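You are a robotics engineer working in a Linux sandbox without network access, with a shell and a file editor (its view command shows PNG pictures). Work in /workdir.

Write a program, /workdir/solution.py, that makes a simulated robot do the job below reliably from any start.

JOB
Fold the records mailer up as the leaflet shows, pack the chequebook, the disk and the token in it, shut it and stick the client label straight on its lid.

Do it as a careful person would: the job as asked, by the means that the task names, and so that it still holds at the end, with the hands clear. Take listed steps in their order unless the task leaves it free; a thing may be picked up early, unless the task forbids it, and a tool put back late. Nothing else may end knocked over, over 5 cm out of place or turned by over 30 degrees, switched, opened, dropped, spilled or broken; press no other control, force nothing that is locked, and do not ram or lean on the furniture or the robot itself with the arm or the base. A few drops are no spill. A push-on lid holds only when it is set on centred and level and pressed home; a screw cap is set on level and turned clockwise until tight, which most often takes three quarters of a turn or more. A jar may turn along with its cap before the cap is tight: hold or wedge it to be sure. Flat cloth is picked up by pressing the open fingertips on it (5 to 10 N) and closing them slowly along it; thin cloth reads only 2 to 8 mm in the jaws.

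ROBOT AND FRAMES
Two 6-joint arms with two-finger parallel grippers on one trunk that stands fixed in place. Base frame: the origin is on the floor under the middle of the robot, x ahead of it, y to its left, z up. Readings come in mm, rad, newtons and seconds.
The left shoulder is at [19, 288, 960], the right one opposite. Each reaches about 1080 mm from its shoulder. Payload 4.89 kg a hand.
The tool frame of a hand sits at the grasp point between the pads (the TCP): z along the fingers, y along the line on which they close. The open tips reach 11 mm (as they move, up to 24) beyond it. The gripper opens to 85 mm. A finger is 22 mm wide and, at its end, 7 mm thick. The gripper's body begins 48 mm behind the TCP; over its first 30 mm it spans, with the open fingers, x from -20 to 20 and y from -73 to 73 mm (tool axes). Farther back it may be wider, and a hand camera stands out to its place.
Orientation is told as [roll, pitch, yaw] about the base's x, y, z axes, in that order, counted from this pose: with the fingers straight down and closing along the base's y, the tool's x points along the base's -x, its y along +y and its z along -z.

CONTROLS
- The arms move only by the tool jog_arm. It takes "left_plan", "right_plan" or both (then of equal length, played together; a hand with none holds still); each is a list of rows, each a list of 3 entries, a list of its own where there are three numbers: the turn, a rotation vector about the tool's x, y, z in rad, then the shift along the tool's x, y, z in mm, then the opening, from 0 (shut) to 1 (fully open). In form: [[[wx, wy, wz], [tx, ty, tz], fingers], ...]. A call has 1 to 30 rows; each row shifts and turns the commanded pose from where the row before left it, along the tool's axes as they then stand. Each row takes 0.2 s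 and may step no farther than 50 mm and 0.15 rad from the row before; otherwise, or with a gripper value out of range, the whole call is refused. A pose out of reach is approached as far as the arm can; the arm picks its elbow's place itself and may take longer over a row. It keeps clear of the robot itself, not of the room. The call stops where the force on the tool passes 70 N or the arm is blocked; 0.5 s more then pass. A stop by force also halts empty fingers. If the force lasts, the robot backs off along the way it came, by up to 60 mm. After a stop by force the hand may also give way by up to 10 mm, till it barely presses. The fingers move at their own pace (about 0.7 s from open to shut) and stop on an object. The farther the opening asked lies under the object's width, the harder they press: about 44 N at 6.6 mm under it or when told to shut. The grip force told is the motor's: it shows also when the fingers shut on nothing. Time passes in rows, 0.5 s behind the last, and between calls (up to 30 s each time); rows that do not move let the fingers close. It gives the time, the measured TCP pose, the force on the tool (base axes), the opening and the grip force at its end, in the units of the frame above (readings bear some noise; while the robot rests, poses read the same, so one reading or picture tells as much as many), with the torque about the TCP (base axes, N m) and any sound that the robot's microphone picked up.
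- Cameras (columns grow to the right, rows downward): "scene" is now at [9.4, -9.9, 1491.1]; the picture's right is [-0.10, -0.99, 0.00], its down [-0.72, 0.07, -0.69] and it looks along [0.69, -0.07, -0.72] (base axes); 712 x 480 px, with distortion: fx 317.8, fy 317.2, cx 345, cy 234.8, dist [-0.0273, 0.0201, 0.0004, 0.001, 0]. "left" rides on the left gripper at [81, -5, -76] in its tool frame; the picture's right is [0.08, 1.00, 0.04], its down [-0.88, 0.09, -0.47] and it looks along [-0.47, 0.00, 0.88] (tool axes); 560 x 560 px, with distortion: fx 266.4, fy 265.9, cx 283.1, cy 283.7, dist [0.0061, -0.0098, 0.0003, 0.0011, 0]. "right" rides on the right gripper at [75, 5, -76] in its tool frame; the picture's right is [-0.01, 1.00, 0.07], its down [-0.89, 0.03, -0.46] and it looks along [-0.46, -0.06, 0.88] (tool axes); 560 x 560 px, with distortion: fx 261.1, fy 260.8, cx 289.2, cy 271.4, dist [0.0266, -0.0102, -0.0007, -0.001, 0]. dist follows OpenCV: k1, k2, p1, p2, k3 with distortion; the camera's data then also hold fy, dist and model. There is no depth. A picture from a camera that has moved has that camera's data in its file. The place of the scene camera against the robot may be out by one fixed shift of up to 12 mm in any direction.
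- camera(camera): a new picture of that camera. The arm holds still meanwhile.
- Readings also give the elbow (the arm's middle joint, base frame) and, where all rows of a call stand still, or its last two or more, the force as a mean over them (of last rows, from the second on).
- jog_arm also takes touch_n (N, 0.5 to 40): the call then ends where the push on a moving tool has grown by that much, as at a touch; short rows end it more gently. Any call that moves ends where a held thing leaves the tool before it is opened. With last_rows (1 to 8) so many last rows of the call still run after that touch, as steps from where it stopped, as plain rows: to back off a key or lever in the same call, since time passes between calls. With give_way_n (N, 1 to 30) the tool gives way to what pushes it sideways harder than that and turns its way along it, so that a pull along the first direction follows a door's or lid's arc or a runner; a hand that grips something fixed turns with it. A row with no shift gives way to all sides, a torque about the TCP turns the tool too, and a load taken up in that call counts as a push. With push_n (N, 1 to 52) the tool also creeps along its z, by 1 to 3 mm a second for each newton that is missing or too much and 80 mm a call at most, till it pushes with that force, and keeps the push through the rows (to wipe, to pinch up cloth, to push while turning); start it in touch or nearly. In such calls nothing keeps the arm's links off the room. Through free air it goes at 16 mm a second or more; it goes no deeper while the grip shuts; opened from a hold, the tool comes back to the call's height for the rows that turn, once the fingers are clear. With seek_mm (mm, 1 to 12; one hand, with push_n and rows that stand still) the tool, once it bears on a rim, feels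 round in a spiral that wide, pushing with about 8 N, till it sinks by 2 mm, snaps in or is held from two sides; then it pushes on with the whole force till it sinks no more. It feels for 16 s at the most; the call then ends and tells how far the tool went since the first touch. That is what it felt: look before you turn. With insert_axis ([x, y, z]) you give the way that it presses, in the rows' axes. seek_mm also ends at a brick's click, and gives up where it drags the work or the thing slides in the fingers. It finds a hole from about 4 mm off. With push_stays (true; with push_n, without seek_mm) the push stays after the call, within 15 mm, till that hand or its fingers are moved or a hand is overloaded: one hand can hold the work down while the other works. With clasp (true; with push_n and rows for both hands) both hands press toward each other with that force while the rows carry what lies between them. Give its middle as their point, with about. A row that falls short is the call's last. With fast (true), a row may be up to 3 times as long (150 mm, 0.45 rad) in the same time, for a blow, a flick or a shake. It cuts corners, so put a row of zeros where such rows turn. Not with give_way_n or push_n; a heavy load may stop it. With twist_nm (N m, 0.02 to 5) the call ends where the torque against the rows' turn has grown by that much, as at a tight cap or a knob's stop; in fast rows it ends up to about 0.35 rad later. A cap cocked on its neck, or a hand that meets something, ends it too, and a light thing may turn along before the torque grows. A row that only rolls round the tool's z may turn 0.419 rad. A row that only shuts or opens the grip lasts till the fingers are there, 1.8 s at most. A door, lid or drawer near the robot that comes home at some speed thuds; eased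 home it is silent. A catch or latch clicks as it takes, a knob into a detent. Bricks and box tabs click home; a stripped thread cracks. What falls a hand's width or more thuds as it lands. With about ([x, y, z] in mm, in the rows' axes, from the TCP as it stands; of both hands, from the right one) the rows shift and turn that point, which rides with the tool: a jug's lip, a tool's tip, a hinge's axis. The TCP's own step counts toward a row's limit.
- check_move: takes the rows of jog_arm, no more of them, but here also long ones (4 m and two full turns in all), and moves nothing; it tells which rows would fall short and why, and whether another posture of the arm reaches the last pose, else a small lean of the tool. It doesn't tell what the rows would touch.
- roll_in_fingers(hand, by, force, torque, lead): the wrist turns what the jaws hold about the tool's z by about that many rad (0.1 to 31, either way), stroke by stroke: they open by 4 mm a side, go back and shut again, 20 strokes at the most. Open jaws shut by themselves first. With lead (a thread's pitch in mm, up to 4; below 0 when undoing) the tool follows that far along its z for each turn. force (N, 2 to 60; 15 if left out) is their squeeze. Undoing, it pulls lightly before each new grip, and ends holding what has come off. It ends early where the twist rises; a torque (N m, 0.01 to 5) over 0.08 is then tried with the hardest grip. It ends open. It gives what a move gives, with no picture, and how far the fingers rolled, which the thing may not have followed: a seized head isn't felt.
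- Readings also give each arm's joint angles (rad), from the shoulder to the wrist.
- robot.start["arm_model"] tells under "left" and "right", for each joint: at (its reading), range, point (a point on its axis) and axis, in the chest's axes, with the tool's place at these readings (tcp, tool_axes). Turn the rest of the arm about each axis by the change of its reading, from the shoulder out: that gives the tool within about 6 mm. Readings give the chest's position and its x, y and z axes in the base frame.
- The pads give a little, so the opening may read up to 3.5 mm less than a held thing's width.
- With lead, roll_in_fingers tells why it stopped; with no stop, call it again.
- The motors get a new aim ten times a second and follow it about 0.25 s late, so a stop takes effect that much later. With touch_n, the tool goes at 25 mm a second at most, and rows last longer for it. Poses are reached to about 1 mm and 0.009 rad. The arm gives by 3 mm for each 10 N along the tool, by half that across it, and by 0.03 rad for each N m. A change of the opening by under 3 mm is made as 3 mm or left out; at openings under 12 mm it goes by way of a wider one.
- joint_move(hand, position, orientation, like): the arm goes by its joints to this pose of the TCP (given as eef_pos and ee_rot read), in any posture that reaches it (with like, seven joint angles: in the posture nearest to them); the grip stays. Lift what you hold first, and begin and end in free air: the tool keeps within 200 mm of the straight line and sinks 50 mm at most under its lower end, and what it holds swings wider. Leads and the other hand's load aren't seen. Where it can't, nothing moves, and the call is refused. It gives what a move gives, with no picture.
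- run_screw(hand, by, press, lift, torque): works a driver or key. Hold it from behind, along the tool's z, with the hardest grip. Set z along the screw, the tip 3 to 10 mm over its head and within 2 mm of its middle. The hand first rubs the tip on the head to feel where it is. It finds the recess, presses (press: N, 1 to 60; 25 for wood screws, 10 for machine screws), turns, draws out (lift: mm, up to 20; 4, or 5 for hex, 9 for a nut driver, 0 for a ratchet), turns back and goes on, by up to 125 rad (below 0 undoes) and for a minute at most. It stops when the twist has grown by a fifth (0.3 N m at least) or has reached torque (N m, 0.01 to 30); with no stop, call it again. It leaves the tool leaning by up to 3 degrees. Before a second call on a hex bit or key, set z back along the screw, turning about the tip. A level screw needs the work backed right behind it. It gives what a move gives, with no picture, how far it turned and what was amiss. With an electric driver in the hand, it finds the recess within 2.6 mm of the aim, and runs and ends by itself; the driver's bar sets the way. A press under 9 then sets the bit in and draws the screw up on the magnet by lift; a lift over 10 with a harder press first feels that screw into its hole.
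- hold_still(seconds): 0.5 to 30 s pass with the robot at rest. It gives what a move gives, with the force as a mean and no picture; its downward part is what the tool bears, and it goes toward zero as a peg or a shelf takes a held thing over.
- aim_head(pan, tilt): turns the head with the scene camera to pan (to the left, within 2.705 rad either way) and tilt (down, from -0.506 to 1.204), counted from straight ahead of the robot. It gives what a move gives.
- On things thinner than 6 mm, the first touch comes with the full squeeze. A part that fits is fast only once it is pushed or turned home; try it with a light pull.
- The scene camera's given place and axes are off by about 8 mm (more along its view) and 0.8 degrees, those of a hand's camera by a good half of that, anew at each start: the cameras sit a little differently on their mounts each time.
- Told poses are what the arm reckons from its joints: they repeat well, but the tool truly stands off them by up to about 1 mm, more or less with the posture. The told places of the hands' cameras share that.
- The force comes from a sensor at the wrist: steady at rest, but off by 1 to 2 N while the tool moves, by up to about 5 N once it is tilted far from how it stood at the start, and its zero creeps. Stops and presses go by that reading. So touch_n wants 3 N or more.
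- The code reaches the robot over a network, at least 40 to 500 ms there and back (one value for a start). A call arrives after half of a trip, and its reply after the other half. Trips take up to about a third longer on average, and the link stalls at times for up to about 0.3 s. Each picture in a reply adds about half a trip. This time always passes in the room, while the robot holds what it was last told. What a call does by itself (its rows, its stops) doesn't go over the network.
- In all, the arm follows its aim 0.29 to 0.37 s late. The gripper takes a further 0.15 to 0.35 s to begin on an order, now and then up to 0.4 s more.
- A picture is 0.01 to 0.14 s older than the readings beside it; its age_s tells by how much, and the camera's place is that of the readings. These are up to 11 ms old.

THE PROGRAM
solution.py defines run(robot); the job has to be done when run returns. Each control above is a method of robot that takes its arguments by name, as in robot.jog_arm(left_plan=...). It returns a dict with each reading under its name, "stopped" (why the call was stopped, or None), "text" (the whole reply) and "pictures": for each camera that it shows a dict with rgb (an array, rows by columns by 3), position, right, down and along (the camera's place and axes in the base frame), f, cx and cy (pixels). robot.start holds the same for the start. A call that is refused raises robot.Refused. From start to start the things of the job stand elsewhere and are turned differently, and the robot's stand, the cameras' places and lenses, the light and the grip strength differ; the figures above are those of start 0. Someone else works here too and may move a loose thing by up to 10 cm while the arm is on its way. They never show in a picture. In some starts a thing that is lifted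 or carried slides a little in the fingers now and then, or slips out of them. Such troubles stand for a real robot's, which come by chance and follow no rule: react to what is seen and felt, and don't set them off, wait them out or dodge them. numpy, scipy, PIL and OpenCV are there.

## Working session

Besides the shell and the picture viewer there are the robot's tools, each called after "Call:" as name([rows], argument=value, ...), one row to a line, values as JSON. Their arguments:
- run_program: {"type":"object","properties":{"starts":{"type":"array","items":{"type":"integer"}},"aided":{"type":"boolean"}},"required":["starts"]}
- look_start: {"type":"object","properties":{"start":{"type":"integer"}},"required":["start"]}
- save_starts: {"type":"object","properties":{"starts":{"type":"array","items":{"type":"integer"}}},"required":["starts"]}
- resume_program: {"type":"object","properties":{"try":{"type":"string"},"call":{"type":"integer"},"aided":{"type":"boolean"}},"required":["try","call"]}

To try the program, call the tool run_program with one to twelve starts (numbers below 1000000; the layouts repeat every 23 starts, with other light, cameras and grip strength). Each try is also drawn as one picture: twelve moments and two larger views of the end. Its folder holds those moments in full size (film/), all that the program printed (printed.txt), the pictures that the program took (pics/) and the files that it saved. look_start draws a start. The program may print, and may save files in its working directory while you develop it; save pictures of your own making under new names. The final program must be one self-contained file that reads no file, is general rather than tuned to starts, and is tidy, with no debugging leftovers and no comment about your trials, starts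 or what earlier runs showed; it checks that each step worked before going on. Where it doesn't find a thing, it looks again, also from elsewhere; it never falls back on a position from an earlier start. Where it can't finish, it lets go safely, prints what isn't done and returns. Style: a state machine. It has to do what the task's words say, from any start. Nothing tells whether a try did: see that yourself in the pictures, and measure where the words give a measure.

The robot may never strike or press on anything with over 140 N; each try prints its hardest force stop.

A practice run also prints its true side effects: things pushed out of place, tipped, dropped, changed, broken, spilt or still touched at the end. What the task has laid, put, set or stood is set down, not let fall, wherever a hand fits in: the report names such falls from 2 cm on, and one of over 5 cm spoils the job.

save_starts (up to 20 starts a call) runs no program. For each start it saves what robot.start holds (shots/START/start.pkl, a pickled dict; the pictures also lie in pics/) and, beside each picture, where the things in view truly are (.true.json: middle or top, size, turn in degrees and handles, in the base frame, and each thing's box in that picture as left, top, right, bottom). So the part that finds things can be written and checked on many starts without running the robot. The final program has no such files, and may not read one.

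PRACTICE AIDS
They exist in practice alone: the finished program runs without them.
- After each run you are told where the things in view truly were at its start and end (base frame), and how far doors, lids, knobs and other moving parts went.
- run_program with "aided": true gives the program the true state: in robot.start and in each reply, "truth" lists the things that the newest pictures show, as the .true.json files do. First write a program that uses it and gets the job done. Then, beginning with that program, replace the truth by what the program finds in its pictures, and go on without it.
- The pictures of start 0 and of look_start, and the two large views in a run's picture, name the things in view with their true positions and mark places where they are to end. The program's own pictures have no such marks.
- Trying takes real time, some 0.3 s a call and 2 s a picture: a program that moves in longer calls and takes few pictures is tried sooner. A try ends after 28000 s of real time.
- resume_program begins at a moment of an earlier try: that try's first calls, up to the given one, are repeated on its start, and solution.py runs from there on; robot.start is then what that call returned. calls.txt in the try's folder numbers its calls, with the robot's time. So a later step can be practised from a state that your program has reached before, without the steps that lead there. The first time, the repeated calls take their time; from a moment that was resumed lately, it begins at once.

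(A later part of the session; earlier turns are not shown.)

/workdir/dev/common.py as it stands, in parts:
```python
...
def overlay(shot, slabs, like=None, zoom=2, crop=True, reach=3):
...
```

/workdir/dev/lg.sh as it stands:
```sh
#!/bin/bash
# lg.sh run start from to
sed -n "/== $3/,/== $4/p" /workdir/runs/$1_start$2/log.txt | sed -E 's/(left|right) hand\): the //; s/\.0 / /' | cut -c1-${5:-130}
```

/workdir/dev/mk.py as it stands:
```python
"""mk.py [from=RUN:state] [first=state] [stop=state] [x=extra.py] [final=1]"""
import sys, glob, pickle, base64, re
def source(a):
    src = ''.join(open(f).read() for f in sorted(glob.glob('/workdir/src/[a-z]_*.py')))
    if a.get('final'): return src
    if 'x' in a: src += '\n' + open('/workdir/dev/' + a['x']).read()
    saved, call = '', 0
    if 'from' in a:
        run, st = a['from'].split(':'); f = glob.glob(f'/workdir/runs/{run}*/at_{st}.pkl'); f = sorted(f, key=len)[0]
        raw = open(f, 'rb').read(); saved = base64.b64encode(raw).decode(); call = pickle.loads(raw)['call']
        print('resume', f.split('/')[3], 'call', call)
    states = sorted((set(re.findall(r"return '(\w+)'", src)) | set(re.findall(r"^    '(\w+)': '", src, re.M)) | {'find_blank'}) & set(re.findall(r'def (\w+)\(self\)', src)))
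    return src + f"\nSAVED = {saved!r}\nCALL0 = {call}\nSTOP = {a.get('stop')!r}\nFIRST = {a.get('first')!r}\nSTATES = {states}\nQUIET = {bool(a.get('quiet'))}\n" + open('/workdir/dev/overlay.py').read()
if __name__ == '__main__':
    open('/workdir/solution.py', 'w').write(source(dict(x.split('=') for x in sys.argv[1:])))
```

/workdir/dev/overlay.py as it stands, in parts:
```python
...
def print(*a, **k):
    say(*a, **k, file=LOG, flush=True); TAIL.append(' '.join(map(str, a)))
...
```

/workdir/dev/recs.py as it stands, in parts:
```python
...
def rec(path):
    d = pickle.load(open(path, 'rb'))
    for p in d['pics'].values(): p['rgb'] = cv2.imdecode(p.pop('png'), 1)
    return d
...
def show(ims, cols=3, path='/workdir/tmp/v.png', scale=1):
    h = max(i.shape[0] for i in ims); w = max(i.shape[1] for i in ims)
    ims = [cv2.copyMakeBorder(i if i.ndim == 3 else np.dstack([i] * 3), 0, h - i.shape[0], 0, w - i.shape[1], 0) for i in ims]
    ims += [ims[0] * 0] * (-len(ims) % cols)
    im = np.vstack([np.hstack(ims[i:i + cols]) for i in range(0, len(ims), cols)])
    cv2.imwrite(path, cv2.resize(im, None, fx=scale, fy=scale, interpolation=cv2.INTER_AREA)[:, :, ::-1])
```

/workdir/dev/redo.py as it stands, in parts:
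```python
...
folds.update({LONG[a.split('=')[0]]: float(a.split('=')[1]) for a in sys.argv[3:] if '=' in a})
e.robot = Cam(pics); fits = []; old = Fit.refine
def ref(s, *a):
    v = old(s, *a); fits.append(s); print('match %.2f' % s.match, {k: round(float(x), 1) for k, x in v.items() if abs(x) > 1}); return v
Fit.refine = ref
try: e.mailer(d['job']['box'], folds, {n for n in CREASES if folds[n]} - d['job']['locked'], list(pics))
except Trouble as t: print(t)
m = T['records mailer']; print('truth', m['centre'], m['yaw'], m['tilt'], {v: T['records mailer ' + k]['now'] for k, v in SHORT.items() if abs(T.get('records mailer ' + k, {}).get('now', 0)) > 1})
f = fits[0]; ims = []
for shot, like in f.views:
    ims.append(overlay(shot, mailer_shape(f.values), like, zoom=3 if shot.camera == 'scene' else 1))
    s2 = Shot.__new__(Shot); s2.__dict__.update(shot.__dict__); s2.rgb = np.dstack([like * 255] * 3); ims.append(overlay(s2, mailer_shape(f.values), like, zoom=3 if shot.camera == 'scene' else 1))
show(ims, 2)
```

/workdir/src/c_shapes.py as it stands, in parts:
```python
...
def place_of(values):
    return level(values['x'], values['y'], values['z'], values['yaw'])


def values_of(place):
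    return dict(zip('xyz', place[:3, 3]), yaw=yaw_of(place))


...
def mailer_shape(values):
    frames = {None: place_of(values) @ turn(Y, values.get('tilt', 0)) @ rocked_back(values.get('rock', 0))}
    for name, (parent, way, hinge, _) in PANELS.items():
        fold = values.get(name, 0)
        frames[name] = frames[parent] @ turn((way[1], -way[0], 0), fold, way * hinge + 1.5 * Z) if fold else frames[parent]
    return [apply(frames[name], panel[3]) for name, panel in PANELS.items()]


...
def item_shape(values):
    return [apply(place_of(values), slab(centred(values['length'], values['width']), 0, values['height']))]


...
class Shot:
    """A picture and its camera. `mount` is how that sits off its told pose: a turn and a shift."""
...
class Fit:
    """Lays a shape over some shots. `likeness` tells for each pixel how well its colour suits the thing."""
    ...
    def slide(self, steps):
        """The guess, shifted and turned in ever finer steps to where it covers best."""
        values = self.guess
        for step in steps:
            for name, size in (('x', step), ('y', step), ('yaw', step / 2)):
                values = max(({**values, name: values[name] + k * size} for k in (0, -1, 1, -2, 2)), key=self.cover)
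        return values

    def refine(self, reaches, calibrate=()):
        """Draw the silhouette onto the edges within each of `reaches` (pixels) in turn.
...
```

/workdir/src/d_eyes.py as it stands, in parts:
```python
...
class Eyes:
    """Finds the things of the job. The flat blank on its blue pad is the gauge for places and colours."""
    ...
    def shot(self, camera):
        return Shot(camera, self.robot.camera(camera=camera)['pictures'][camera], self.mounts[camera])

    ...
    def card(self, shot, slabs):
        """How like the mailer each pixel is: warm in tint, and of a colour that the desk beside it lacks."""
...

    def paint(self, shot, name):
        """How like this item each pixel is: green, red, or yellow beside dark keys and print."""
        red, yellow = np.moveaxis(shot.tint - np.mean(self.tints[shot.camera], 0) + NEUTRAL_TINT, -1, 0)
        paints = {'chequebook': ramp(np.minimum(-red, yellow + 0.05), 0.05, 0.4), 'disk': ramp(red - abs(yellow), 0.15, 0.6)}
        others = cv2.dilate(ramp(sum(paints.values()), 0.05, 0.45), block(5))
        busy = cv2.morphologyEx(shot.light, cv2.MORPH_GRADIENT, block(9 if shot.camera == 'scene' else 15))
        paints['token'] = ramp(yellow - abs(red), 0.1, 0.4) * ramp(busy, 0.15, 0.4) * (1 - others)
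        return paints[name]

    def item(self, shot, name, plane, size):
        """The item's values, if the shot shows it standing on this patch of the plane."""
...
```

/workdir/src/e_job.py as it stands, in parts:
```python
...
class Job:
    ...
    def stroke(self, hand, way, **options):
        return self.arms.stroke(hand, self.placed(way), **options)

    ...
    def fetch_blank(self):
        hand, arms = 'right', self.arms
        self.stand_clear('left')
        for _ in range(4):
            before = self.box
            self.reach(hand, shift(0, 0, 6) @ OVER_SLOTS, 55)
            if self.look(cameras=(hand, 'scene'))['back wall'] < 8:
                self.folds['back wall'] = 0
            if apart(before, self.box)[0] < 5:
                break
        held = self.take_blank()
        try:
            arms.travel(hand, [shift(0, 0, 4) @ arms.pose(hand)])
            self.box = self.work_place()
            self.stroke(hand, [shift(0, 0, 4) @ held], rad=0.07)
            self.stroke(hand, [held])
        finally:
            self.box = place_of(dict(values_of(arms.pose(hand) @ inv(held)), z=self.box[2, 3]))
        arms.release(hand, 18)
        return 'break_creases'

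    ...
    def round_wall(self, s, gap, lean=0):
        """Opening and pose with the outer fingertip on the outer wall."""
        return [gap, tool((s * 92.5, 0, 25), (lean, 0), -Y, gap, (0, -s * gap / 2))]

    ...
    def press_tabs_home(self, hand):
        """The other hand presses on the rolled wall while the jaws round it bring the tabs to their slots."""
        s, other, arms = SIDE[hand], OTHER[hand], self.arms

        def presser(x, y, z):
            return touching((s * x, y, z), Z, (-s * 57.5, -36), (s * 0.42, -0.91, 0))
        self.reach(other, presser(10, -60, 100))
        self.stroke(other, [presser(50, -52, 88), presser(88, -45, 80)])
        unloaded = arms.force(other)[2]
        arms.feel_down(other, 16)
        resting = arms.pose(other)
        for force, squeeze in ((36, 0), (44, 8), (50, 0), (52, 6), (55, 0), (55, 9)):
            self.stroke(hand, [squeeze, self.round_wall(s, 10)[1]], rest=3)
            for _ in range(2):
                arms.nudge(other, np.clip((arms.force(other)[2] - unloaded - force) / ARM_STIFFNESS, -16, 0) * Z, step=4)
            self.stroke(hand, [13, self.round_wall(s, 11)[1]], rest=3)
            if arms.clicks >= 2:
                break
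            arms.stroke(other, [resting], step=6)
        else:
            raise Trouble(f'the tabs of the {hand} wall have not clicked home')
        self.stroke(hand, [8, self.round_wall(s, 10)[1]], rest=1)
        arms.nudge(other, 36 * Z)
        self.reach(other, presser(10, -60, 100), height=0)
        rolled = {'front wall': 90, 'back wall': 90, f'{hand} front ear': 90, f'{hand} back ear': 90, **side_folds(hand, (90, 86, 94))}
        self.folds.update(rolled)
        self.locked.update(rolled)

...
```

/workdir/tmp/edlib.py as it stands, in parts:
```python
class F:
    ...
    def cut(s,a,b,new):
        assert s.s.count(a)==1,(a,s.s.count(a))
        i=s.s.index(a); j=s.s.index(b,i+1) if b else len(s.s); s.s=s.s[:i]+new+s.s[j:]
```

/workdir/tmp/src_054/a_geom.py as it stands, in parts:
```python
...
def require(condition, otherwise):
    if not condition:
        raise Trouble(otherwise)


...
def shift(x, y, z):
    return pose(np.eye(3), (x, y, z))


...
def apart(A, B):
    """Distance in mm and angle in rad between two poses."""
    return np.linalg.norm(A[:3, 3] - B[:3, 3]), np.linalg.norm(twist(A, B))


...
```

```bash
cd /workdir && sed -i 's/shift(0, 0, 6) @ OVER_SLOTS/shift(0, 0, 16) @ OVER_SLOTS/' src/e_job.py && cat dev/dry_stubs.py; python3 dev/dry.py | grep -v "^near press_tabs"; for s in 1 23; do echo "--- $s"; grep -E "EYE|^[a-z_]+: " runs/054_start$s/log.txt | sed 's/EYE //; s/mailer match //' | cut -c1-150; done
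```

```text
require = lambda *a: None
def _fb(s):
    s.pad = s.robot.r.pad; T = truth(s.robot.start); s.job = sys._getframe(1).f_locals['self']
    s.it = {n: dict(zip('xyz', T[n]['centre']), z=s.pad[2, 3] - 2, yaw=T[n]['yaw'], **dict(zip(('length', 'width', 'height'), T[n]['size']))) for n in ITEMS}
    return flat_truth(s.robot.start)
Eyes.find_blank = _fb
_edge = Eyes.desk_edge
Eyes.desk_edge = lambda s, shot: _edge(s, Shot('scene', s.robot.start['pictures']['scene'], np.zeros(6))) + 10
Eyes.shot = lambda s, c: None
Eyes.calibrate = lambda s, shots, b, d: flat_truth(s.robot.start)
class _F:
    def __init__(s, v): s.values = v
    def cover(s, v): return 0
Eyes.mailer = lambda s, box, folds, *a: _F({**folds, **values_of(box)})
Eyes.item = lambda s, shot, name, plane, size: s.job.items.get(name, s.it[name]) if size[0] == size[1] else dict(s.it[name], **values_of(plane))
Eyes.dispenser = lambda s: s.pad @ shift(246, 43, 70)
Eyes.label = lambda s, shots, o, near, *a, **k: near
def _feel(s, hand, depth, force=0, step=0):
    f = sys._getframe(1); z = s.tips(hand)[2] - s.robot.r.z
    d = {'pick': z, 'set_down': z, 'feel_height': z, 'put_in': z - f.f_locals.get('floor', 0)}.get(f.f_code.co_name, 6)
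    s.nudge(hand, -d * Z); return True
Arms.feel_down = _feel
Arms.clicks = property(lambda s: 2, lambda s, v: None)
_pp = Job.parking_place
def parking_place(self, hand, name):
    r = _pp(self, hand, name)
    if os.environ.get('P'): sys.stderr.write('%d,%d ' % tuple((inv(self.eyes.pad) @ place_of(r))[:2, 3].round()) + '| ' * (name == 'token'))
    return r
Job.parking_place = parking_place

stretch left square_walls:11 1 starts; worst 0.48@1
stretch left fold_wing:10<fold_wings:4 2 starts; worst 0.42@1 0.42@16
stretch left fold_wing:11<fold_wings:4 2 starts; worst 0.44@1 0.45@16
stretch left fold_wing:17<fold_wings:4 2 starts; worst 0.42@1 0.42@16
limit2 right stand_by:2<stick_label:15 3 starts; worst 0.14@21 0.16@7 0.19@4
limit2 right clear_space:8 2 starts; worst 0.14@22 0.15@7
limit2 right set_down:1<clear_space:9 2 starts; worst 0.14@22 0.15@7
limit2 right pick:5<clear_space:7 2 starts; worst 0.16@22 0.18@7
near hold_base:1<raise_back_wall:3 3 starts; worst 131@22 133@7 148@21
leaflet left fold_ears:8<fold_left_ears:1 2 starts; worst 25@7 25@22
leaflet left fold_ears:9<fold_left_ears:1 2 starts; worst 25@7 25@22
--- 1
16 calibrate z 747.5 err 1.3 0.2 -3.0 y0.1
16 desk_edge -602
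19 item chequebook True c0.43 m0.67 w53 pad -228 197 -2.0 y-5 err -2.4 -12.0 -1.5 y-0.2
19 item token True c0.62 m1.00 w40 pad -230 45 -2.0 y103 err -2.2 1.0 -1.5 y0.6
19 item disk True c0.60 m1.00 w51 pad -396 71 -2.0 y-5 err -0.5 -0.7 -2.5 y-2.5
21 item chequebook True c0.48 m1.00 w52 pad -230 186 -2.0 y-6 err -1.3 -0.6 -1.5 y0.3
30 item disk True c0.60 m1.00 w52 pad -396 70 -2.0 y173 err 0.2 0.1 -2.5 y-0.2
39 item token True c0.57 m1.00 w41 pad -231 45 -2.0 y104 err -1.9 -0.1 -1.5 y0.2
48 calibrate z 744.5 err 0.9 -0.3 -0.0 y0.1
52 0.74 moved -0.8 -0.4 y-0.1 err 1.7 0.0 -0.0 y0.2
70 0.83 moved 0.5 1.2 y-0.0 err -0.4 -0.8 -0.0 y-0.1 F=18 B=14
82 0.70 moved 0.0 -0.1 y0.4 err 0.6 -0.7 -0.0 y0.5 F=17 B=81 Lid=-15 LBe=-36 RBe=-37
96 0.88 moved 0.1 0.7 y-0.1 err 0.5 -1.4 -0.0 y0.6 F=81 B=81 Lid=-15 LFe=-37 LBe=-39 RFe=-38 RBe=-36
114 0.86 moved -0.9 2.0 y0.2 err 0.3 -0.5 -0.0 y0.4 F=84 B=78 Lid=-15 LFe=-38 LBe=-32 RFe=87 RBe=86
127 0.68 moved 0.5 2.1 y0.2 err -0.3 -2.6 -0.0 y0.2 F=76 B=64 Lid=-18 LFe=89 LBe=88 RFe=87 RBe=85
146 0.48 moved -1.9 -0.3 y0.7 err 0.5 -0.4 -0.0 y0.5 F=82 B=90 Lid=-15 LFe=88 LBe=88 RFe=88 RBe=88
154 0.63 moved 0.3 -0.8 y0.7 err 0.3 0.4 -0.0 y-0.1 F=85 B=91 Lid=-17 LFe=89 LBe=89 RFe=88 RBe=90 RO=12 RT=5 RI=3
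205 0.89 moved -1.0 2.0 y0.2 err 0.2 -0.6 -0.0 y-0.4 Lid=-16
219 0.87 moved 0.5 -0.5 y0.4 err -0.3 -0.1 -0.0 y0.2 Lid=-16 LW=83
232 0.89 moved 0.2 0.6 y0.0 err -0.5 -0.6 -0.0 y0.2 Lid=-16 LW=83 RW=83
247 0.89 moved -0.1 -0.6 y-0.6 err -0.4 -0.1 -0.0 y-0.2 Lid=-24 Tk=64 LW=84 RW=84
250 item chequebook True c0.45 m1.00 w50 pad -505 -191 -2.0 y90 err -0.9 -0.6 -2.5 y-0.2
252 item chequebook True c0.47 m1.00 w51 pad -505 -194 -2.0 y90 err 2.2 -0.5 -2.5 y-0.1
259 item chequebook True c0.47 m0.98 w51 pad -243 -23 82.0 y-133 err -1.9 0.2 -0.5 y-0.2
264 item chequebook True c0.49 m1.00 w52 pad -241 -22 3.0 y47 err -1.1 -0.5 -0.5 y-0.3
266 item disk True c0.52 m0.91 w51 pad -505 -91 -2.0 y89 err -0.8 0.4 -2.5 y1.1
268 item disk True c0.60 m1.00 w51 pad -506 -93 -2.0 y89 err 1.2 -0.5 -2.5 y0.7
275 item disk True c0.59 m0.94 w51 pad -244 -23 81.5 y-133 err -2.4 0.5 -1.0 y0.1
280 item disk True c0.61 m1.00 w52 pad -242 -23 19.0 y47 err 1.3 -0.3 -1.5 y0.1
282 item token True c0.63 m1.00 w39 pad -504 -0 -2.0 y90 err 0.7 0.9 -2.5 y-0.0
284 item token True c0.45 m1.00 w40 pad -505 -2 -2.0 y90 err 1.9 -0.5 -2.5 y-0.4
291 item token True c0.60 m0.95 w40 pad -241 -23 82.4 y-133 err -1.8 0.9 0.0 y0.2
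296 item token True c0.60 m1.00 w40 pad -242 -24 35.0 y46 err 1.6 -0.0 -1.5 y0.5
301 0.88 moved 0.1 0.1 y-0.0 err -0.5 -0.2 -0.0 y-0.2 Lid=-23 Tk=64 LW=84 RW=85
319 0.88 moved -0.4 0.1 y0.2 err -0.1 -0.2 -0.0 y-0.4 Lid=97 Tk=82 LW=80 RW=85
325 label True c0.56 m0.72 droop 0 off -3.2 -1.3 0.7 y-0.2 err 0.6 -0.6 -0.2 y0.1
333 label True c0.77 m0.91 droop 33 off -0.5 -0.9 -0.0 y-0.4 err 0.3 2.2 -1.7 y0.1
344 label True c0.82 m1.00 droop 0 off 0.0 1.1 0.0 y0.5 err 0.8 0.9 -2.5 y0.2
362 label True c0.83 m1.00 droop 0 off 0.1 1.5 0.0 y0.5 err 0.8 0.5 -2.5 y0.1
366 0.85 moved -0.0 -0.1 y-0.1 err -0.1 -0.1 -0.0 y-0.3 Lid=96 Tk=82 LW=79 RW=85
--- 23
15 calibrate z 738.8 err -0.1 -1.0 -2.3 y-0.3
15 desk_edge -612
18 item chequebook True c0.35 m0.81 w50 pad -228 80 -2.0 y132 err -1.3 5.8 -0.8 y-1.2
18 item token True c0.76 m1.00 w40 pad -224 175 -2.0 y2 err 0.6 -1.8 0.2 y-0.3
18 item disk True c0.60 m1.00 w50 pad -398 -61 -2.0 y48 err -0.4 -0.5 -1.8 y-0.4
20 item chequebook True c0.43 m1.00 w52 pad -232 76 -2.0 y131 err -1.5 0.5 -0.8 y0.3
29 item disk True c0.61 m0.98 w48 pad -398 -61 -2.0 y49 err -0.5 -0.5 -1.8 y-0.7
clear_space: the right hand lost what it held
41 item chequebook True c0.28 m1.00 w52 pad -504 -188 -2.0 y90 err -0.8 1.6 -4.8 y-0.0
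41 item token True c0.76 m0.95 w40 pad -224 176 -2.0 y1 err 0.4 -2.8 0.2 y0.6
41 item disk True c0.57 m1.00 w50 pad -406 -66 -2.0 y55 err -0.2 -0.6 -1.8 y-0.2
43 item disk True c0.58 m0.92 w48 pad -406 -66 -2.0 y55 err -0.0 -0.6 -1.8 y-0.2
53 item token True c0.51 m1.00 w41 pad -222 173 -2.0 y2 err -0.9 0.1 0.2 y-0.4
62 calibrate z 737.4 err -0.3 -1.2 -0.9 y-0.3
66 0.90 moved -0.6 -0.0 y-0.0 err 0.3 -1.2 -0.9 y-0.3
84 0.95 moved 1.4 1.3 y0.2 err -0.2 -0.9 -0.9 y-0.3 F=20 B=13
97 0.74 moved 0.2 -0.1 y0.0 err -0.4 -0.8 -0.9 y-0.3 F=19 B=81 Lid=-15 LBe=-38 RBe=-37
111 0.95 moved -0.5 0.1 y-0.0 err 0.1 -0.9 -0.9 y-0.3 F=82 B=81 Lid=-16 LFe=-39 LBe=-38 RFe=-37 RBe=-36
129 0.96 moved -0.8 0.0 y0.2 err 1.0 -0.9 0.1 y-0.5 F=80 B=78 Lid=-15 LFe=-38 LBe=-33 RFe=88 RBe=85
142 0.81 moved 0.6 0.7 y0.2 err 0.5 0.3 0.1 y0.3 F=77 B=65 Lid=-15 LFe=89 LBe=88 RFe=87 RBe=85
160 0.59 moved 3.8 3.5 y1.7 err -2.0 -0.2 -0.9 y-0.4 F=85 B=88 Lid=-14 LFe=86 LBe=88 RFe=87 RBe=88
168 0.74 moved -0.4 1.5 y0.8 err -1.5 -0.7 1.1 y-0.2 F=88 B=91 Lid=-17 LFe=88 LBe=87 RFe=88 RBe=86 RO=12 RT=4 RI=2
209 0.92 moved -0.1 1.1 y0.1 err -0.1 0.0 -0.9 y-0.3 Lid=-16
222 0.90 moved 1.4 -0.5 y0.0 err -0.7 -0.6 -0.9 y-0.3 Lid=-16 LW=83
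235 0.89 moved -1.0 -0.6 y-0.0 err -0.7 0.1 -0.9 y-0.3 Lid=-16 LW=83 RW=82
250 0.89 moved 0.0 0.4 y0.1 err -0.7 -0.3 -0.9 y-0.4 Lid=-24 Tk=65 LW=84 RW=84
253 item chequebook True c0.29 m1.00 w52 pad -504 -189 -2.0 y90 err -0.4 1.5 -3.4 y-0.1
255 item chequebook True c0.37 m1.00 w51 pad -505 -191 -2.0 y90 err 1.9 0.1 -3.4 y-0.1
262 item chequebook True c0.39 m0.96 w52 pad -236 -27 81.9 y-132 err -0.8 0.3 -1.4 y-0.3
267 item chequebook True c0.45 m0.93 w52 pad -236 -27 3.0 y48 err -0.4 -0.0 -1.4 y-0.3
269 item disk True c0.42 m0.85 w50 pad -504 -89 -2.0 y89 err -0.0 0.7 -3.4 y-0.2
272 item disk True c0.55 m0.94 w48 pad -505 -92 -2.0 y89 err 3.2 -0.4 -3.4 y-0.4
279 item disk True c0.58 m0.79 w47 pad -240 -31 82.5 y-131 err -8.1 0.1 -0.9 y-0.5
284 item disk True c0.59 m1.00 w49 pad -232 -22 19.0 y49 err 0.5 -0.2 -2.4 y-0.6
286 item token True c0.48 m0.95 w39 pad -504 -1 -2.0 y91 err 0.6 0.8 -2.4 y-0.8
288 item token True c0.56 m1.00 w40 pad -505 -3 -2.0 y90 err 2.0 -0.4 -2.4 y-0.1
295 item token True c0.62 m1.00 w40 pad -236 -27 82.4 y-131 err -1.1 0.7 0.2 y-0.8
300 item token True c0.60 m1.00 w40 pad -237 -27 35.0 y49 err 1.3 -0.8 -2.4 y-0.8
305 0.90 moved -0.1 0.1 y0.0 err -0.6 -0.4 -0.9 y-0.4 Lid=-24 Tk=65 LW=84 RW=84
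321 0.91 moved 0.1 0.1 y-0.1 err -0.6 -0.4 -0.9 y-0.3 Lid=95 Tk=83 LW=78 RW=85
327 label True c0.51 m0.72 droop 0 off 2.5 -1.1 0.4 y-0.4 err 0.6 0.3 -0.8 y0.5
334 label True c0.79 m0.89 droop 32 off 0.3 0.0 0.0 y-0.1 err -0.1 2.3 -1.9 y-0.4
344 label True c0.81 m1.00 droop 0 off -1.0 1.3 0.0 y-0.1 err 0.2 -0.5 -2.4 y-0.2
362 label True c0.81 m1.00 droop 0 off -1.0 1.5 0.0 y-0.2 err 0.3 0.4 -2.4 y-0.1
366 0.90 moved 0.0 -0.2 y-0.0 err 0.3 -0.4 -0.9 y-0.3 Lid=96 Tk=83 LW=78 RW=85
```

```bash
cd /workdir && for s in 1 19 22 23 35 57; do echo -n "$s: "; grep -E "EYE mailer" runs/054_start$s/log.txt | awk '{printf "%s ", $5}'; echo; done; python3 dev/dry.py 22 | grep "^near"; for s in 19 22 35 57; do echo "--- $s"; grep -E "EYE (label|calib)|^[a-z_]+: |False" runs/054_start$s/log.txt | sed 's/EYE //; s/mailer match //' | cut -c1-150; done; dev/lg.sh 054 1 roll_right roll_left 150
```

```text
1: 0.74 0.83 0.70 0.88 0.86 0.68 0.48 0.63 0.89 0.87 0.89 0.89 0.88 0.88 0.85 
19: 0.91 0.95 0.79 0.96 0.96 0.79 0.57 0.76 0.91 0.92 0.90 0.90 0.89 0.93 0.92 
22: 0.89 0.63 0.64 0.78 0.68 0.87 0.85 0.70 0.59 0.75 0.88 0.88 0.87 0.85 0.84 0.90 0.88 
23: 0.90 0.95 0.74 0.95 0.96 0.81 0.59 0.74 0.92 0.90 0.89 0.89 0.90 0.91 0.90 
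35: 0.90 0.95 0.77 0.94 0.95 0.75 0.49 0.72 0.91 0.91 0.92 0.91 0.90 0.91 0.90 
57: 0.91 0.95 0.73 0.94 0.94 0.75 0.52 0.72 0.91 0.92 0.91 0.91 0.90 0.91 0.90 
near hold_base:1<raise_back_wall:3 1 starts; worst 131@22
near press_tabs_home:6<lock_right_wall:3 1 starts; worst 144@22
near press_tabs_home:7<lock_right_wall:3 1 starts; worst 139@22
near press_tabs_home:9<lock_right_wall:3 1 starts; worst 140@22
near press_tabs_home:12<lock_right_wall:3 1 starts; worst 141@22
near press_tabs_home:14<lock_right_wall:3 1 starts; worst 141@22
near press_tabs_home:15<lock_right_wall:3 1 starts; worst 146@22
near press_tabs_home:21<lock_right_wall:3 1 starts; worst 146@22
near press_tabs_home:22<lock_right_wall:3 1 starts; worst 140@22
near press_tabs_home:7<lock_left_wall:2 1 starts; worst 139@22
near press_tabs_home:9<lock_left_wall:2 1 starts; worst 140@22
near press_tabs_home:12<lock_left_wall:2 1 starts; worst 141@22
near press_tabs_home:14<lock_left_wall:2 1 starts; worst 141@22
near press_tabs_home:15<lock_left_wall:2 1 starts; worst 146@22
near press_tabs_home:21<lock_left_wall:2 1 starts; worst 146@22
near press_tabs_home:22<lock_left_wall:2 1 starts; worst 140@22
--- 19
15 calibrate z 733.7 err 0.2 -0.1 -0.2 y-0.3
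48 calibrate z 733.7 err 0.2 -0.1 -0.2 y-0.3
279 item token False c0.37 m0.48 w42 pad -489 9 -2.0 y93 err -0.0 16.5 -2.7 y-3.5
281 item token False c0.39 m0.50 w42 pad -487 10 -2.0 y92 err -1.0 18.0 -2.7 y-3.1
324 label True c0.54 m0.70 droop 0 off 4.0 -4.5 0.7 y-0.3 err -0.0 1.0 -0.4 y0.7
332 label True c0.75 m0.89 droop 32 off -1.1 -0.8 -0.0 y0.8 err -0.4 2.0 -1.6 y0.8
343 label True c0.83 m1.00 droop 0 off 0.5 1.0 0.0 y-0.0 err 0.2 -0.2 -1.7 y0.6
361 label True c0.83 m1.00 droop 0 off 0.5 1.0 0.0 y-0.0 err 0.1 -0.2 -2.7 y0.6
--- 22
15 calibrate z 734.4 err -0.0 0.5 -0.9 y-0.5
47 calibrate z 733.4 err -0.2 0.5 0.1 y-0.5
fetch_blank: the back crease has not given
346 label True c0.54 m0.72 droop 0 off 1.1 4.2 1.0 y-0.3 err 1.4 0.1 -0.4 y0.2
354 label True c0.66 m0.87 droop 32 off 2.1 0.1 0.0 y0.3 err 0.3 2.7 -1.2 y0.1
364 label True c0.76 m1.00 droop 0 off 0.5 1.8 0.0 y0.0 err -0.3 -0.0 -1.4 y0.0
382 label True c0.75 m1.00 droop 0 off 0.7 2.0 0.0 y-0.1 err -0.5 -0.2 -1.4 y0.1
--- 35
16 calibrate z 734.7 err 0.8 -1.2 -0.2 y0.1
48 calibrate z 734.6 err 0.7 -1.2 -0.1 y0.1
318 label True c0.48 m0.70 droop 0 off 13.0 0.0 -0.1 y-0.4 err -0.1 -1.4 0.6 y-0.0
325 label True c0.70 m0.89 droop 33 off -1.4 -2.8 0.0 y0.4 err 1.0 1.5 -1.2 y-0.0
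335 label True c0.75 m1.00 droop 0 off -0.5 -0.0 0.0 y0.1 err 0.6 0.7 -1.6 y-0.6
353 label True c0.76 m1.00 droop 0 off -0.7 0.1 0.0 y-0.0 err 0.8 0.6 -1.6 y-0.5
--- 57
15 calibrate z 739.2 err 0.3 -0.2 -0.7 y0.2
clear_space: the right hand lost what it held
62 calibrate z 739.4 err 0.3 -0.2 -0.9 y0.2
332 label True c0.63 m0.69 droop 0 off -3.1 -7.0 1.6 y-0.3 err 1.2 1.4 -2.1 y0.4
340 label True c0.78 m0.95 droop 33 off 0.3 0.0 0.0 y0.3 err 0.4 1.9 -2.1 y-0.5
351 label True c0.87 m1.00 droop 0 off 0.5 1.5 0.0 y-0.5 err 0.1 0.4 -1.4 y0.3
369 label True c0.88 m1.00 droop 0 off 0.3 1.6 0.0 y-0.5 err 0.3 0.2 -2.4 y0.2
== roll_right_wall call 146 t=295
147 roll_over:4 L -94,31,28 F2,0,-2 g3.2 M(-1,0,12 y1 t7) LO=7 
148 roll_over:6 R 257,0,4 F-2,-2,6 g0 B=90 
149 roll_over:6 R 255,0,7 F0,-1,-1 g0 
150 roll_over:7 R 222,0,18 F1,-1,-1 g0 
151 roll_over:8 L -89,32,27 F-3,-1,4 g3.2 M(1,0,0 y1 t0) LO=1 RO=11 RT=5.7 RI=5 
154 EYE mailer match 0.63 moved 0.3 -0.8 y0.7 err 0.3 0.4 -0 y-0.1 F=85 B=91 Lid=-17 LFe=89 LBe=89 RFe=88 RBe=90 RO=12 RT=5 RI=3
155 roll_over:14 R 113,-0,104 F2,-1,-2 g79.9 M(1,0,0 y0 t0) RO=90 RT=8.3 RI=7.1 
156 roll_over:15 R 65,-0,51 F2,-2,1 g80.5 M(0,0,0 y-1 t0) RT=67 RI=22.9 
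157 roll_over:22 R 85,-1,25 F1,0,2 g13.1 M(0,-1,0 y-1 t0) RT=68.4 RI=107.1 
158 roll_over:22 R 85,-1,25 F1,0,2 g13.1 
== lock_right_wall call 158 t=322
159 lock_righ:1 L -89,34,28 F1,0,-1 g3.2 
160 lock_righ:2 L -89,33,29 F1,1,-2 g24.8 
161 press_tab:6 L 9,-61,107 F1,0,-2 g0 
162 press_tab:7 L 88,-46,87 F0,0,-2 g0 
163 press_tab:9 L 88,-46,79 F1,1,0 g0 B=82 force on the tool changed 
164 press_tab:12 R 87,0,25 F0,-1,0 g9.2 M(-1,-1,0 y0 t0) RT=69.1 RI=111 
165 press_tab:14 L 88,-46,77 F2,0,20 g0 
166 press_tab:14 L 88,-46,77 F1,-1,31 g0 
167 press_tab:15 R 87,-0,26 F0,0,0 g12.8 RT=73.8 RI=105.4 
168 press_tab:18 L 87,-46,76 F3,0,27 g0 RT=78.3 RI=101.0 
169 press_tab:12 R 87,-0,25 F-3,-1,1 g9.5 RT=79.6 
170 press_tab:14 L 87,-46,76 F2,0,37 g0 RI=100.6 
171 press_tab:14 L 87,-46,76 F2,-1,41 g0 
172 press_tab:15 R 87,-0,25 F-1,-1,0 g12.8 B=88 RT=80.6 RI=98.7  heard: click, click
173 press_tab:21 R 87,0,24 F-2,0,0 g9.5 RT=81.8 
174 press_tab:22 L 86,-45,89 F1,0,-2 g0 M(1,-1,0 y0 t0) F=88 
175 press_tab:23 L 10,-60,107 F0,0,-1 g0 
== roll_left_wall call 175 t=349
```

View /workdir/runs/054_start1/film.png

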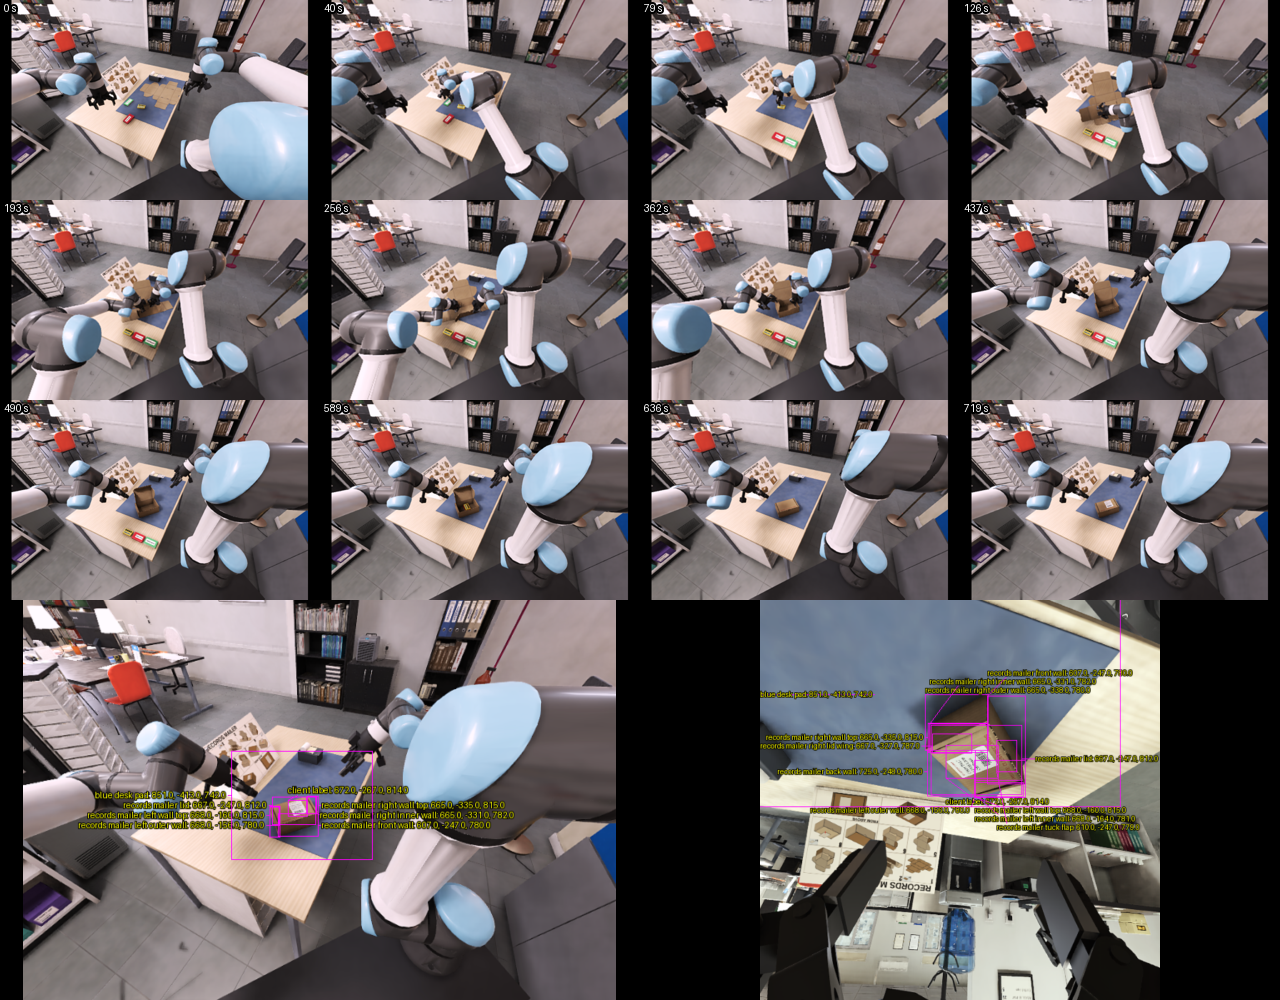

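```bash
cd /workdir && for s in 1 19 22 23 35 57; do grep END runs/054_start$s/log.txt; done; for s in 23 22; do dev/lg.sh 054 $s lock_right roll_left 150 | sed -n '5,$p'; done;  dev/lg.sh 054 1 lock_left fold_wings 150 | sed -n '4,$p'; grep -h END runs/05[03]_*/log.txt | grep -oE "(RT|LT)=[0-9]+" | tr '\n' ' '
```

```text
END B=90 Lid=91 F=89 Tk=89 LBe=90 RBe=89 LFe=90 RFe=89 LO=90 RO=90 RT=81 RI=99 LT=89 LI=91 LW=89 RW=89
END B=91 Lid=91 F=89 Tk=88 LBe=90 RBe=89 LFe=89 RFe=90 LO=90 RO=90 RT=80 RI=99 RW=88 LT=95 LI=86 LW=88
END B=91 Lid=92 F=89 Tk=88 LBe=90 RBe=89 LFe=90 RFe=90 LO=90 RO=90 RT=80 RI=99 RW=88 LT=94 LI=86 LW=89
END B=90 Lid=91 F=89 Tk=88 LBe=90 RBe=90 LFe=89 RFe=90 LO=90 RO=90 RT=85 RI=94 LT=90 LI=89 LW=89 RW=88
END B=91 Lid=91 F=89 Tk=89 LBe=90 RBe=90 LFe=89 RFe=90 LO=90 RO=90 RT=87 RI=92 RW=89 LT=90 LI=89 LW=88
END B=91 Lid=90 F=89 Tk=89 LBe=90 RBe=90 LFe=90 RFe=90 LO=90 RO=90 RT=80 RI=100 RW=88 LT=94 LI=86 LW=88
176 press_tab:7 L 88,-45,85 F-2,2,-1 g0 
177 press_tab:9 L 88,-45,78 F-1,2,1 g0 RI=98.5 force on the tool changed 
178 press_tab:12 R 86,0,28 F-2,-2,8 g9.1 M(-1,0,0 y0 t0) RT=71 RI=109.1 
179 press_tab:14 L 88,-45,76 F-1,2,22 g0 M(-1,0,-1 y0 t0) RT=79.9 RI=100.4 
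180 press_tab:14 L 88,-45,76 F-2,2,33 g0  heard: click, click
181 press_tab:15 R 88,-1,24 F0,-1,0 g13.6 RT=84.6 RI=95.3 
182 press_tab:21 R 87,-0,23 F-5,1,-1 g9.4 RT=85.4 
183 press_tab:22 L 88,-45,94 F0,2,0 g0 M(2,0,-1 y0 t0) 
184 press_tab:23 L 10,-60,106 F-1,2,0 g0 
== roll_left_wall call 184 t=421
187 press_tab:7 L 88,-45,87 F0,-3,0 g0 RT=63.3 RI=112.1 
188 press_tab:9 L 88,-44,79 F1,-3,1 g0 B=82 force on the tool changed 
189 press_tab:12 R 88,-0,24 F-2,0,0 g9.2 M(0,0,0 y0 t0) RT=63.8 RI=116 
190 press_tab:14 L 88,-45,77 F-1,-2,21 g0 
191 press_tab:14 L 88,-45,77 F-1,-2,33 g0 
192 press_tab:15 R 86,-0,26 F-1,-1,-1 g13.2 RT=69.5 RI=106.2 
193 press_tab:18 L 88,-45,76 F0,-2,26 g0 
194 press_tab:12 R 88,0,26 F0,1,1 g9.2 M(1,0,0 y0 t0) RT=70.4 RI=109.7 
195 press_tab:14 L 88,-45,76 F-1,-3,39 g0 
196 press_tab:14 L 88,-45,76 F2,-4,42 g0 
197 press_tab:15 R 87,-0,25 F0,0,0 g13.2 RT=80.1 RI=99.2  heard: click, click
198 press_tab:21 R 88,0,25 F3,0,0 g9.6 M(0,0,0 y0 t0) B=88 RT=81.3 
199 press_tab:22 L 88,-44,88 F0,-2,-1 g0 F=88 
200 press_tab:23 L 10,-60,107 F1,-3,-1 g0 
== roll_left_wall call 200 t=354
190 press_tab:6 R -10,-60,106 F-1,0,-1 g0 
191 press_tab:7 R -88,-45,86 F-1,0,-1 g0 
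192 press_tab:9 R -88,-45,77 F-2,1,1 g0 F=89 B=89 LT=80.4 LI=99.0 force on the tool changed heard: click, click
193 press_tab:12 L -87,-0,24 F1,0,0 g9.2 M(-1,0,0 y0 t0) LI=99.9 
194 press_tab:14 R -88,-45,75 F-1,0,31 g0 
195 press_tab:14 R -88,-45,75 F-2,-1,36 g0 
196 press_tab:15 L -87,0,26 F0,-1,-1 g12.8 LT=89.8 LI=90.6 
197 press_tab:21 L -88,1,25 F-2,-1,0 g9.5 
198 press_tab:22 R -88,-45,98 F-1,0,-1 g0 M(-1,1,0 y0 t0) 
199 press_tab:23 R -10,-60,106 F-1,0,-1 g0 
200 lock_left:3 L -87,1,26 F-1,-1,-1 g24.8 LT=88.9 
201 stand_by:2 R 170,-80,292 F-1,0,0 g85.1 
202 stand_by:2 L -171,-68,292 F0,0,-1 g85.1 
== fold_wings call 202 t=410
RT=87 LT=86 RT=85 LT=94 RT=83 LT=94 LT=1 RT=80 LT=94 RT=84 RT=86 LT=94 RT=85 LT=86 RT=86 LT=94 RT=84 LT=94 RT=82 LT=94 RT=86 LT=94 RT=82 LT=86 RT=81 LT=94 RT=84 LT=94 
```

```bash
cd /workdir && cat > tmp/ed.py <<'EOF'
from edlib import F
with F('src/d_eyes.py') as f:
    f.cut("        for _ in range(4):\n            fit = Fit(mailer_shape", "    def paint(", """        fits = []
        for _ in range(4):
            fit = Fit(mailer_shape, guess, spread, shots, lambda shot: self.card(shot, mailer_shape(guess)))
            place = place_of(fit.refine((20, 14, 10, 7, 5, 4, 3, 3)))
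            fits.append(fit)
            if fit.match < 0.45:
                guess = fit.slide((40, 20, 20, 10, 10, 5))
            elif apart(place, place_of(guess))[0] > 12:
                guess = dict(guess, **values_of(place))
            else:
                return fit
        fit = max(fits, key=lambda fit: fit.match)
        require(fit.match > 0.33, 'the mailer does not look as it should')
        return fit

""")
with F('src/e_job.py') as f:
    f.cut("            self.stroke(hand, [13, self.round_wall(s, 11)[1]], rest=3)", "        self.stroke(hand, [8, self.round_wall(s, 10)[1]], rest=1)", """            clicked = arms.clicks >= 2
            self.stroke(hand, [13, self.round_wall(s, 11)[1]], rest=3)
            if clicked:
                break
            arms.stroke(other, [resting], step=6)
        require(arms.clicks >= 2, f'the tabs of the {hand} wall have not clicked home')
""")
EOF
PYTHONPATH=tmp python3 tmp/ed.py; python3 dev/mk.py; cat > dev/redo_item.py <<'EOF'
"""redo_item.py RUN STATE name x y z size pic..."""
from common import *
run, state, name = sys.argv[1:4]; x, y, z, size = map(float, sys.argv[4:8])
d = pickle.load(open(f'/workdir/runs/{run}/at_{state}.pkl', 'rb'))
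e = Eyes(None); e.__dict__.update(d['eyes']); ims = []
for a in sys.argv[8:]:
    r = rec(f'/workdir/runs/{run}/pic_{int(a):03d}.pkl'); (c, p), = r['pics'].items(); shot = Shot(c, p, e.mounts[c])
    e.item(shot, name, e.pad @ shift(x, y, z), (size, size)); con, f = e.last; print(con, f.match)
    like = f.views[0][1]; ims.append(overlay(shot, item_shape(f.values), like, zoom=1, crop=False))
    shot.rgb = np.dstack([like * 255] * 3); ims.append(overlay(shot, item_shape(f.values), like, zoom=1, crop=False))
show(ims, 2)
EOF
cd dev; python3 redo_item.py 054_start19 pack token -390 -30 -2 640 279
```

```text
0.3744160532951355 0.47619047619047616
```

View /workdir/tmp/v.png

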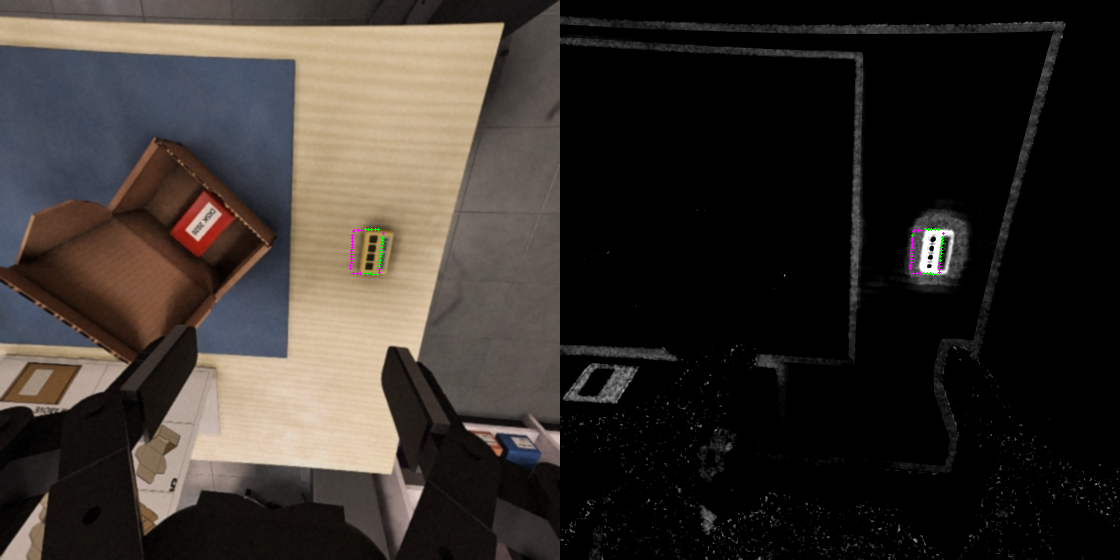

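```bash
cd /workdir && cat dev/ev_item.py; cd dev; time python3 ev_item.py 2>&1 | tail -25
```

```text
exec(open('/workdir/dev/common.py').read())
def one(run):
    st, d, M, pad = start_of(int(run.split('start')[1])); e = eyes_of(run); out = []; h = 'left' if '35' in run else 'right'
    def add(kind, name, v, t, f):
        c, fit = e.last; w = fit.values; q = apply(inv(place_of(w)), t['centre'])
        out.append((kind + ' ' + name, f[16:], [c, fit.match, *q[:2], wrap(w['yaw'] - t['yaw'], 180), w.get('width', w['z']) - (t['size'][1] if 'width' in w else t['centre'][2])]))
    for k, f in enumerate(recs(run)):
        r = pickle.load(open(f, 'rb')); tag = r['tag']; T = r['truth']
        if tag in ('mailer', 'near', 'label'): continue
        e.robot = Cam(rec(f)['pics'])
        if tag in ITEMS and tag in T and np.linalg.norm(r['poses'][h][:3, 3] - T[tag]['centre']) < 60:
            add('pre', tag, e.item(e.shot(h), tag, level(*r['poses'][h][:2, 3], pad[2, 3] - 2, 7), (260, 260)), T[tag], f)
        if k == 0:
            for name in ITEMS:
                s = e.shot('right')
                if name in T and s.shows(s.pixels(np.array(T[name]['centre'])), 30): add('far', name, e.item(s, name, pad @ shift(-330, 0, -2), (560, 640)), T[name], f)
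        if k == 5:
            for name in ITEMS: add('scene', name, e.item(e.shot('scene'), name, pad @ shift(-330, 0, -2), (560, 640)), T[name], f)
        if tag == 'inside':
            add('inside', 'token', e.item(e.shot(h), 'token', level(*r['poses'][h][:2, 3], pad[2, 3] + 34, 7), (220, 220)), T['token'], f)
        if tag in ('labelview', 'held', 'final'):
            t = T['client label']; rng = np.random.default_rng(k); near = dict(zip('xyz', t['centre'] + rng.normal(0, 1, 3) * (10, 10, 1)), yaw=t['yaw'] + rng.normal(0, 3), droop=28 * (tag == 'held'))
            a = {'labelview': ('right', LABEL_FREE_END, 90, dict(z=3)), 'held': ('left', LABEL, 30, dict(droop=5, z=1)), 'final': ('right', LABEL, 60, {})}[tag]
            if tag == 'held':
                sl = pickle.load(open(f'/workdir/runs/{run}/at_stick_label.pkl', 'rb'))['job']['slant']; L = r['poses']['right'] @ inv(label_pinch(LABEL_PINCH, sl)); near = dict(values_of(L), droop=33); t = dict(centre=L[:3, 3], yaw=yaw_of(L))
            add(tag, '', e.label([e.shot(a[0])], a[1], near, a[2], **a[3]), t, f)
    return out
R = sum(Pool(2).map(one, RUNS), [])
for k in sorted({x[0] for x in R}):
    r = [x for x in R if x[0] == k]; A = np.array([x[2] for x in r])
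    print(f'{k:17}', len(r), 'contrast', np.sort(A[:, 0])[[0, len(r) // 2]], 'match', np.sort(A[:, 1])[[0, min(1, len(r) - 1), len(r) // 2]], r[A[:, 1].argmin()][1], 'mean', A[:, 2:].mean(0).round(1), 'max', abs(A[:, 2:]).max(0).round(1))
far chequebook    6 contrast [0.34 0.47] match [0.67 0.77 0.78] 0_start2/rec_003.pkl mean [-2.9  0.9 -0.  -3.1] max [9.4 8.  1.1 6.4]
far disk          5 contrast [0.38 0.47] match [1. 1. 1.] 8_start3/rec_003.pkl mean [-0.5 -0.5 -0.4 -1.8] max [1.6 1.5 0.8 2.4]
far token         11 contrast [0.4  0.56] match [0.58 0.67 0.83] 3_start53/rec_003.pkl mean [-0.9 -1.8  0.1 -1.2] max [2.5 5.6 0.8 2.6]
final             7 contrast [0.64 0.78] match [1. 1. 1.] 3_start23/rec_387.pkl mean [-0.2 -0.1  0.1  0.2] max [1.1 0.7 0.5 0.2]
held              7 contrast [0.72 0.78] match [0.85 0.89 0.91] 3_start53/rec_354.pkl mean [-0.6  1.7  0.2  0. ] max [1.2 3.6 0.5 0.1]
inside token      7 contrast [0.01 0.52] match [0.   0.78 1.  ] 3_start57/rec_312.pkl mean [12.9 25.3 -6.9 -1.5] max [ 82.6 178.7  48.    4.2]
labelview         7 contrast [0.5  0.53] match [0.7  0.7  0.71] 3_start23/rec_337.pkl mean [ 0.6  0.2 -0.1  0.6] max [1.7 0.8 0.5 1. ]
pre chequebook    29 contrast [0.22 0.49] match [0.05 0.8  1.  ] 3_start55/rec_265.pkl mean [ 0.  -0.6 -1.2 -1. ] max [ 5.  19.2 33.3  2.6]
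pre disk          28 contrast [0.4  0.57] match [0.69 0.9  1.  ] 0_start5/rec_312.pkl mean [-0.5 -0.   0.1 -2.1] max [8.4 1.  0.8 3.8]
pre token         28 contrast [0.23 0.47] match [0.78 0.88 1.  ] 3_start60/rec_306.pkl mean [ 0.3 -0.1  0.1 -1.6] max [5.5 1.5 0.7 2.6]
scene chequebook  16 contrast [0.25 0.41] match [0.57 0.62 0.79] 3_start23/rec_017.pkl mean [-1.8  2.9  0.1 -0.3] max [12.4 15.8  1.8  3.7]
scene disk        16 contrast [0.22 0.53] match [0.78 0.94 1.  ] 0_start5/rec_016.pkl mean [-1.6  0.5  0.5 -1.5] max [5.6 3.4 2.8 3.6]
scene token       16 contrast [0.32 0.66] match [0.45 0.52 0.71] 3_start60/rec_018.pkl mean [-4.6  0.7 -0.  -0.6] max [10.8  9.8  5.4  1. ]
real	0m7.294s
user	0m10.389s
sys	0m1.523s
```

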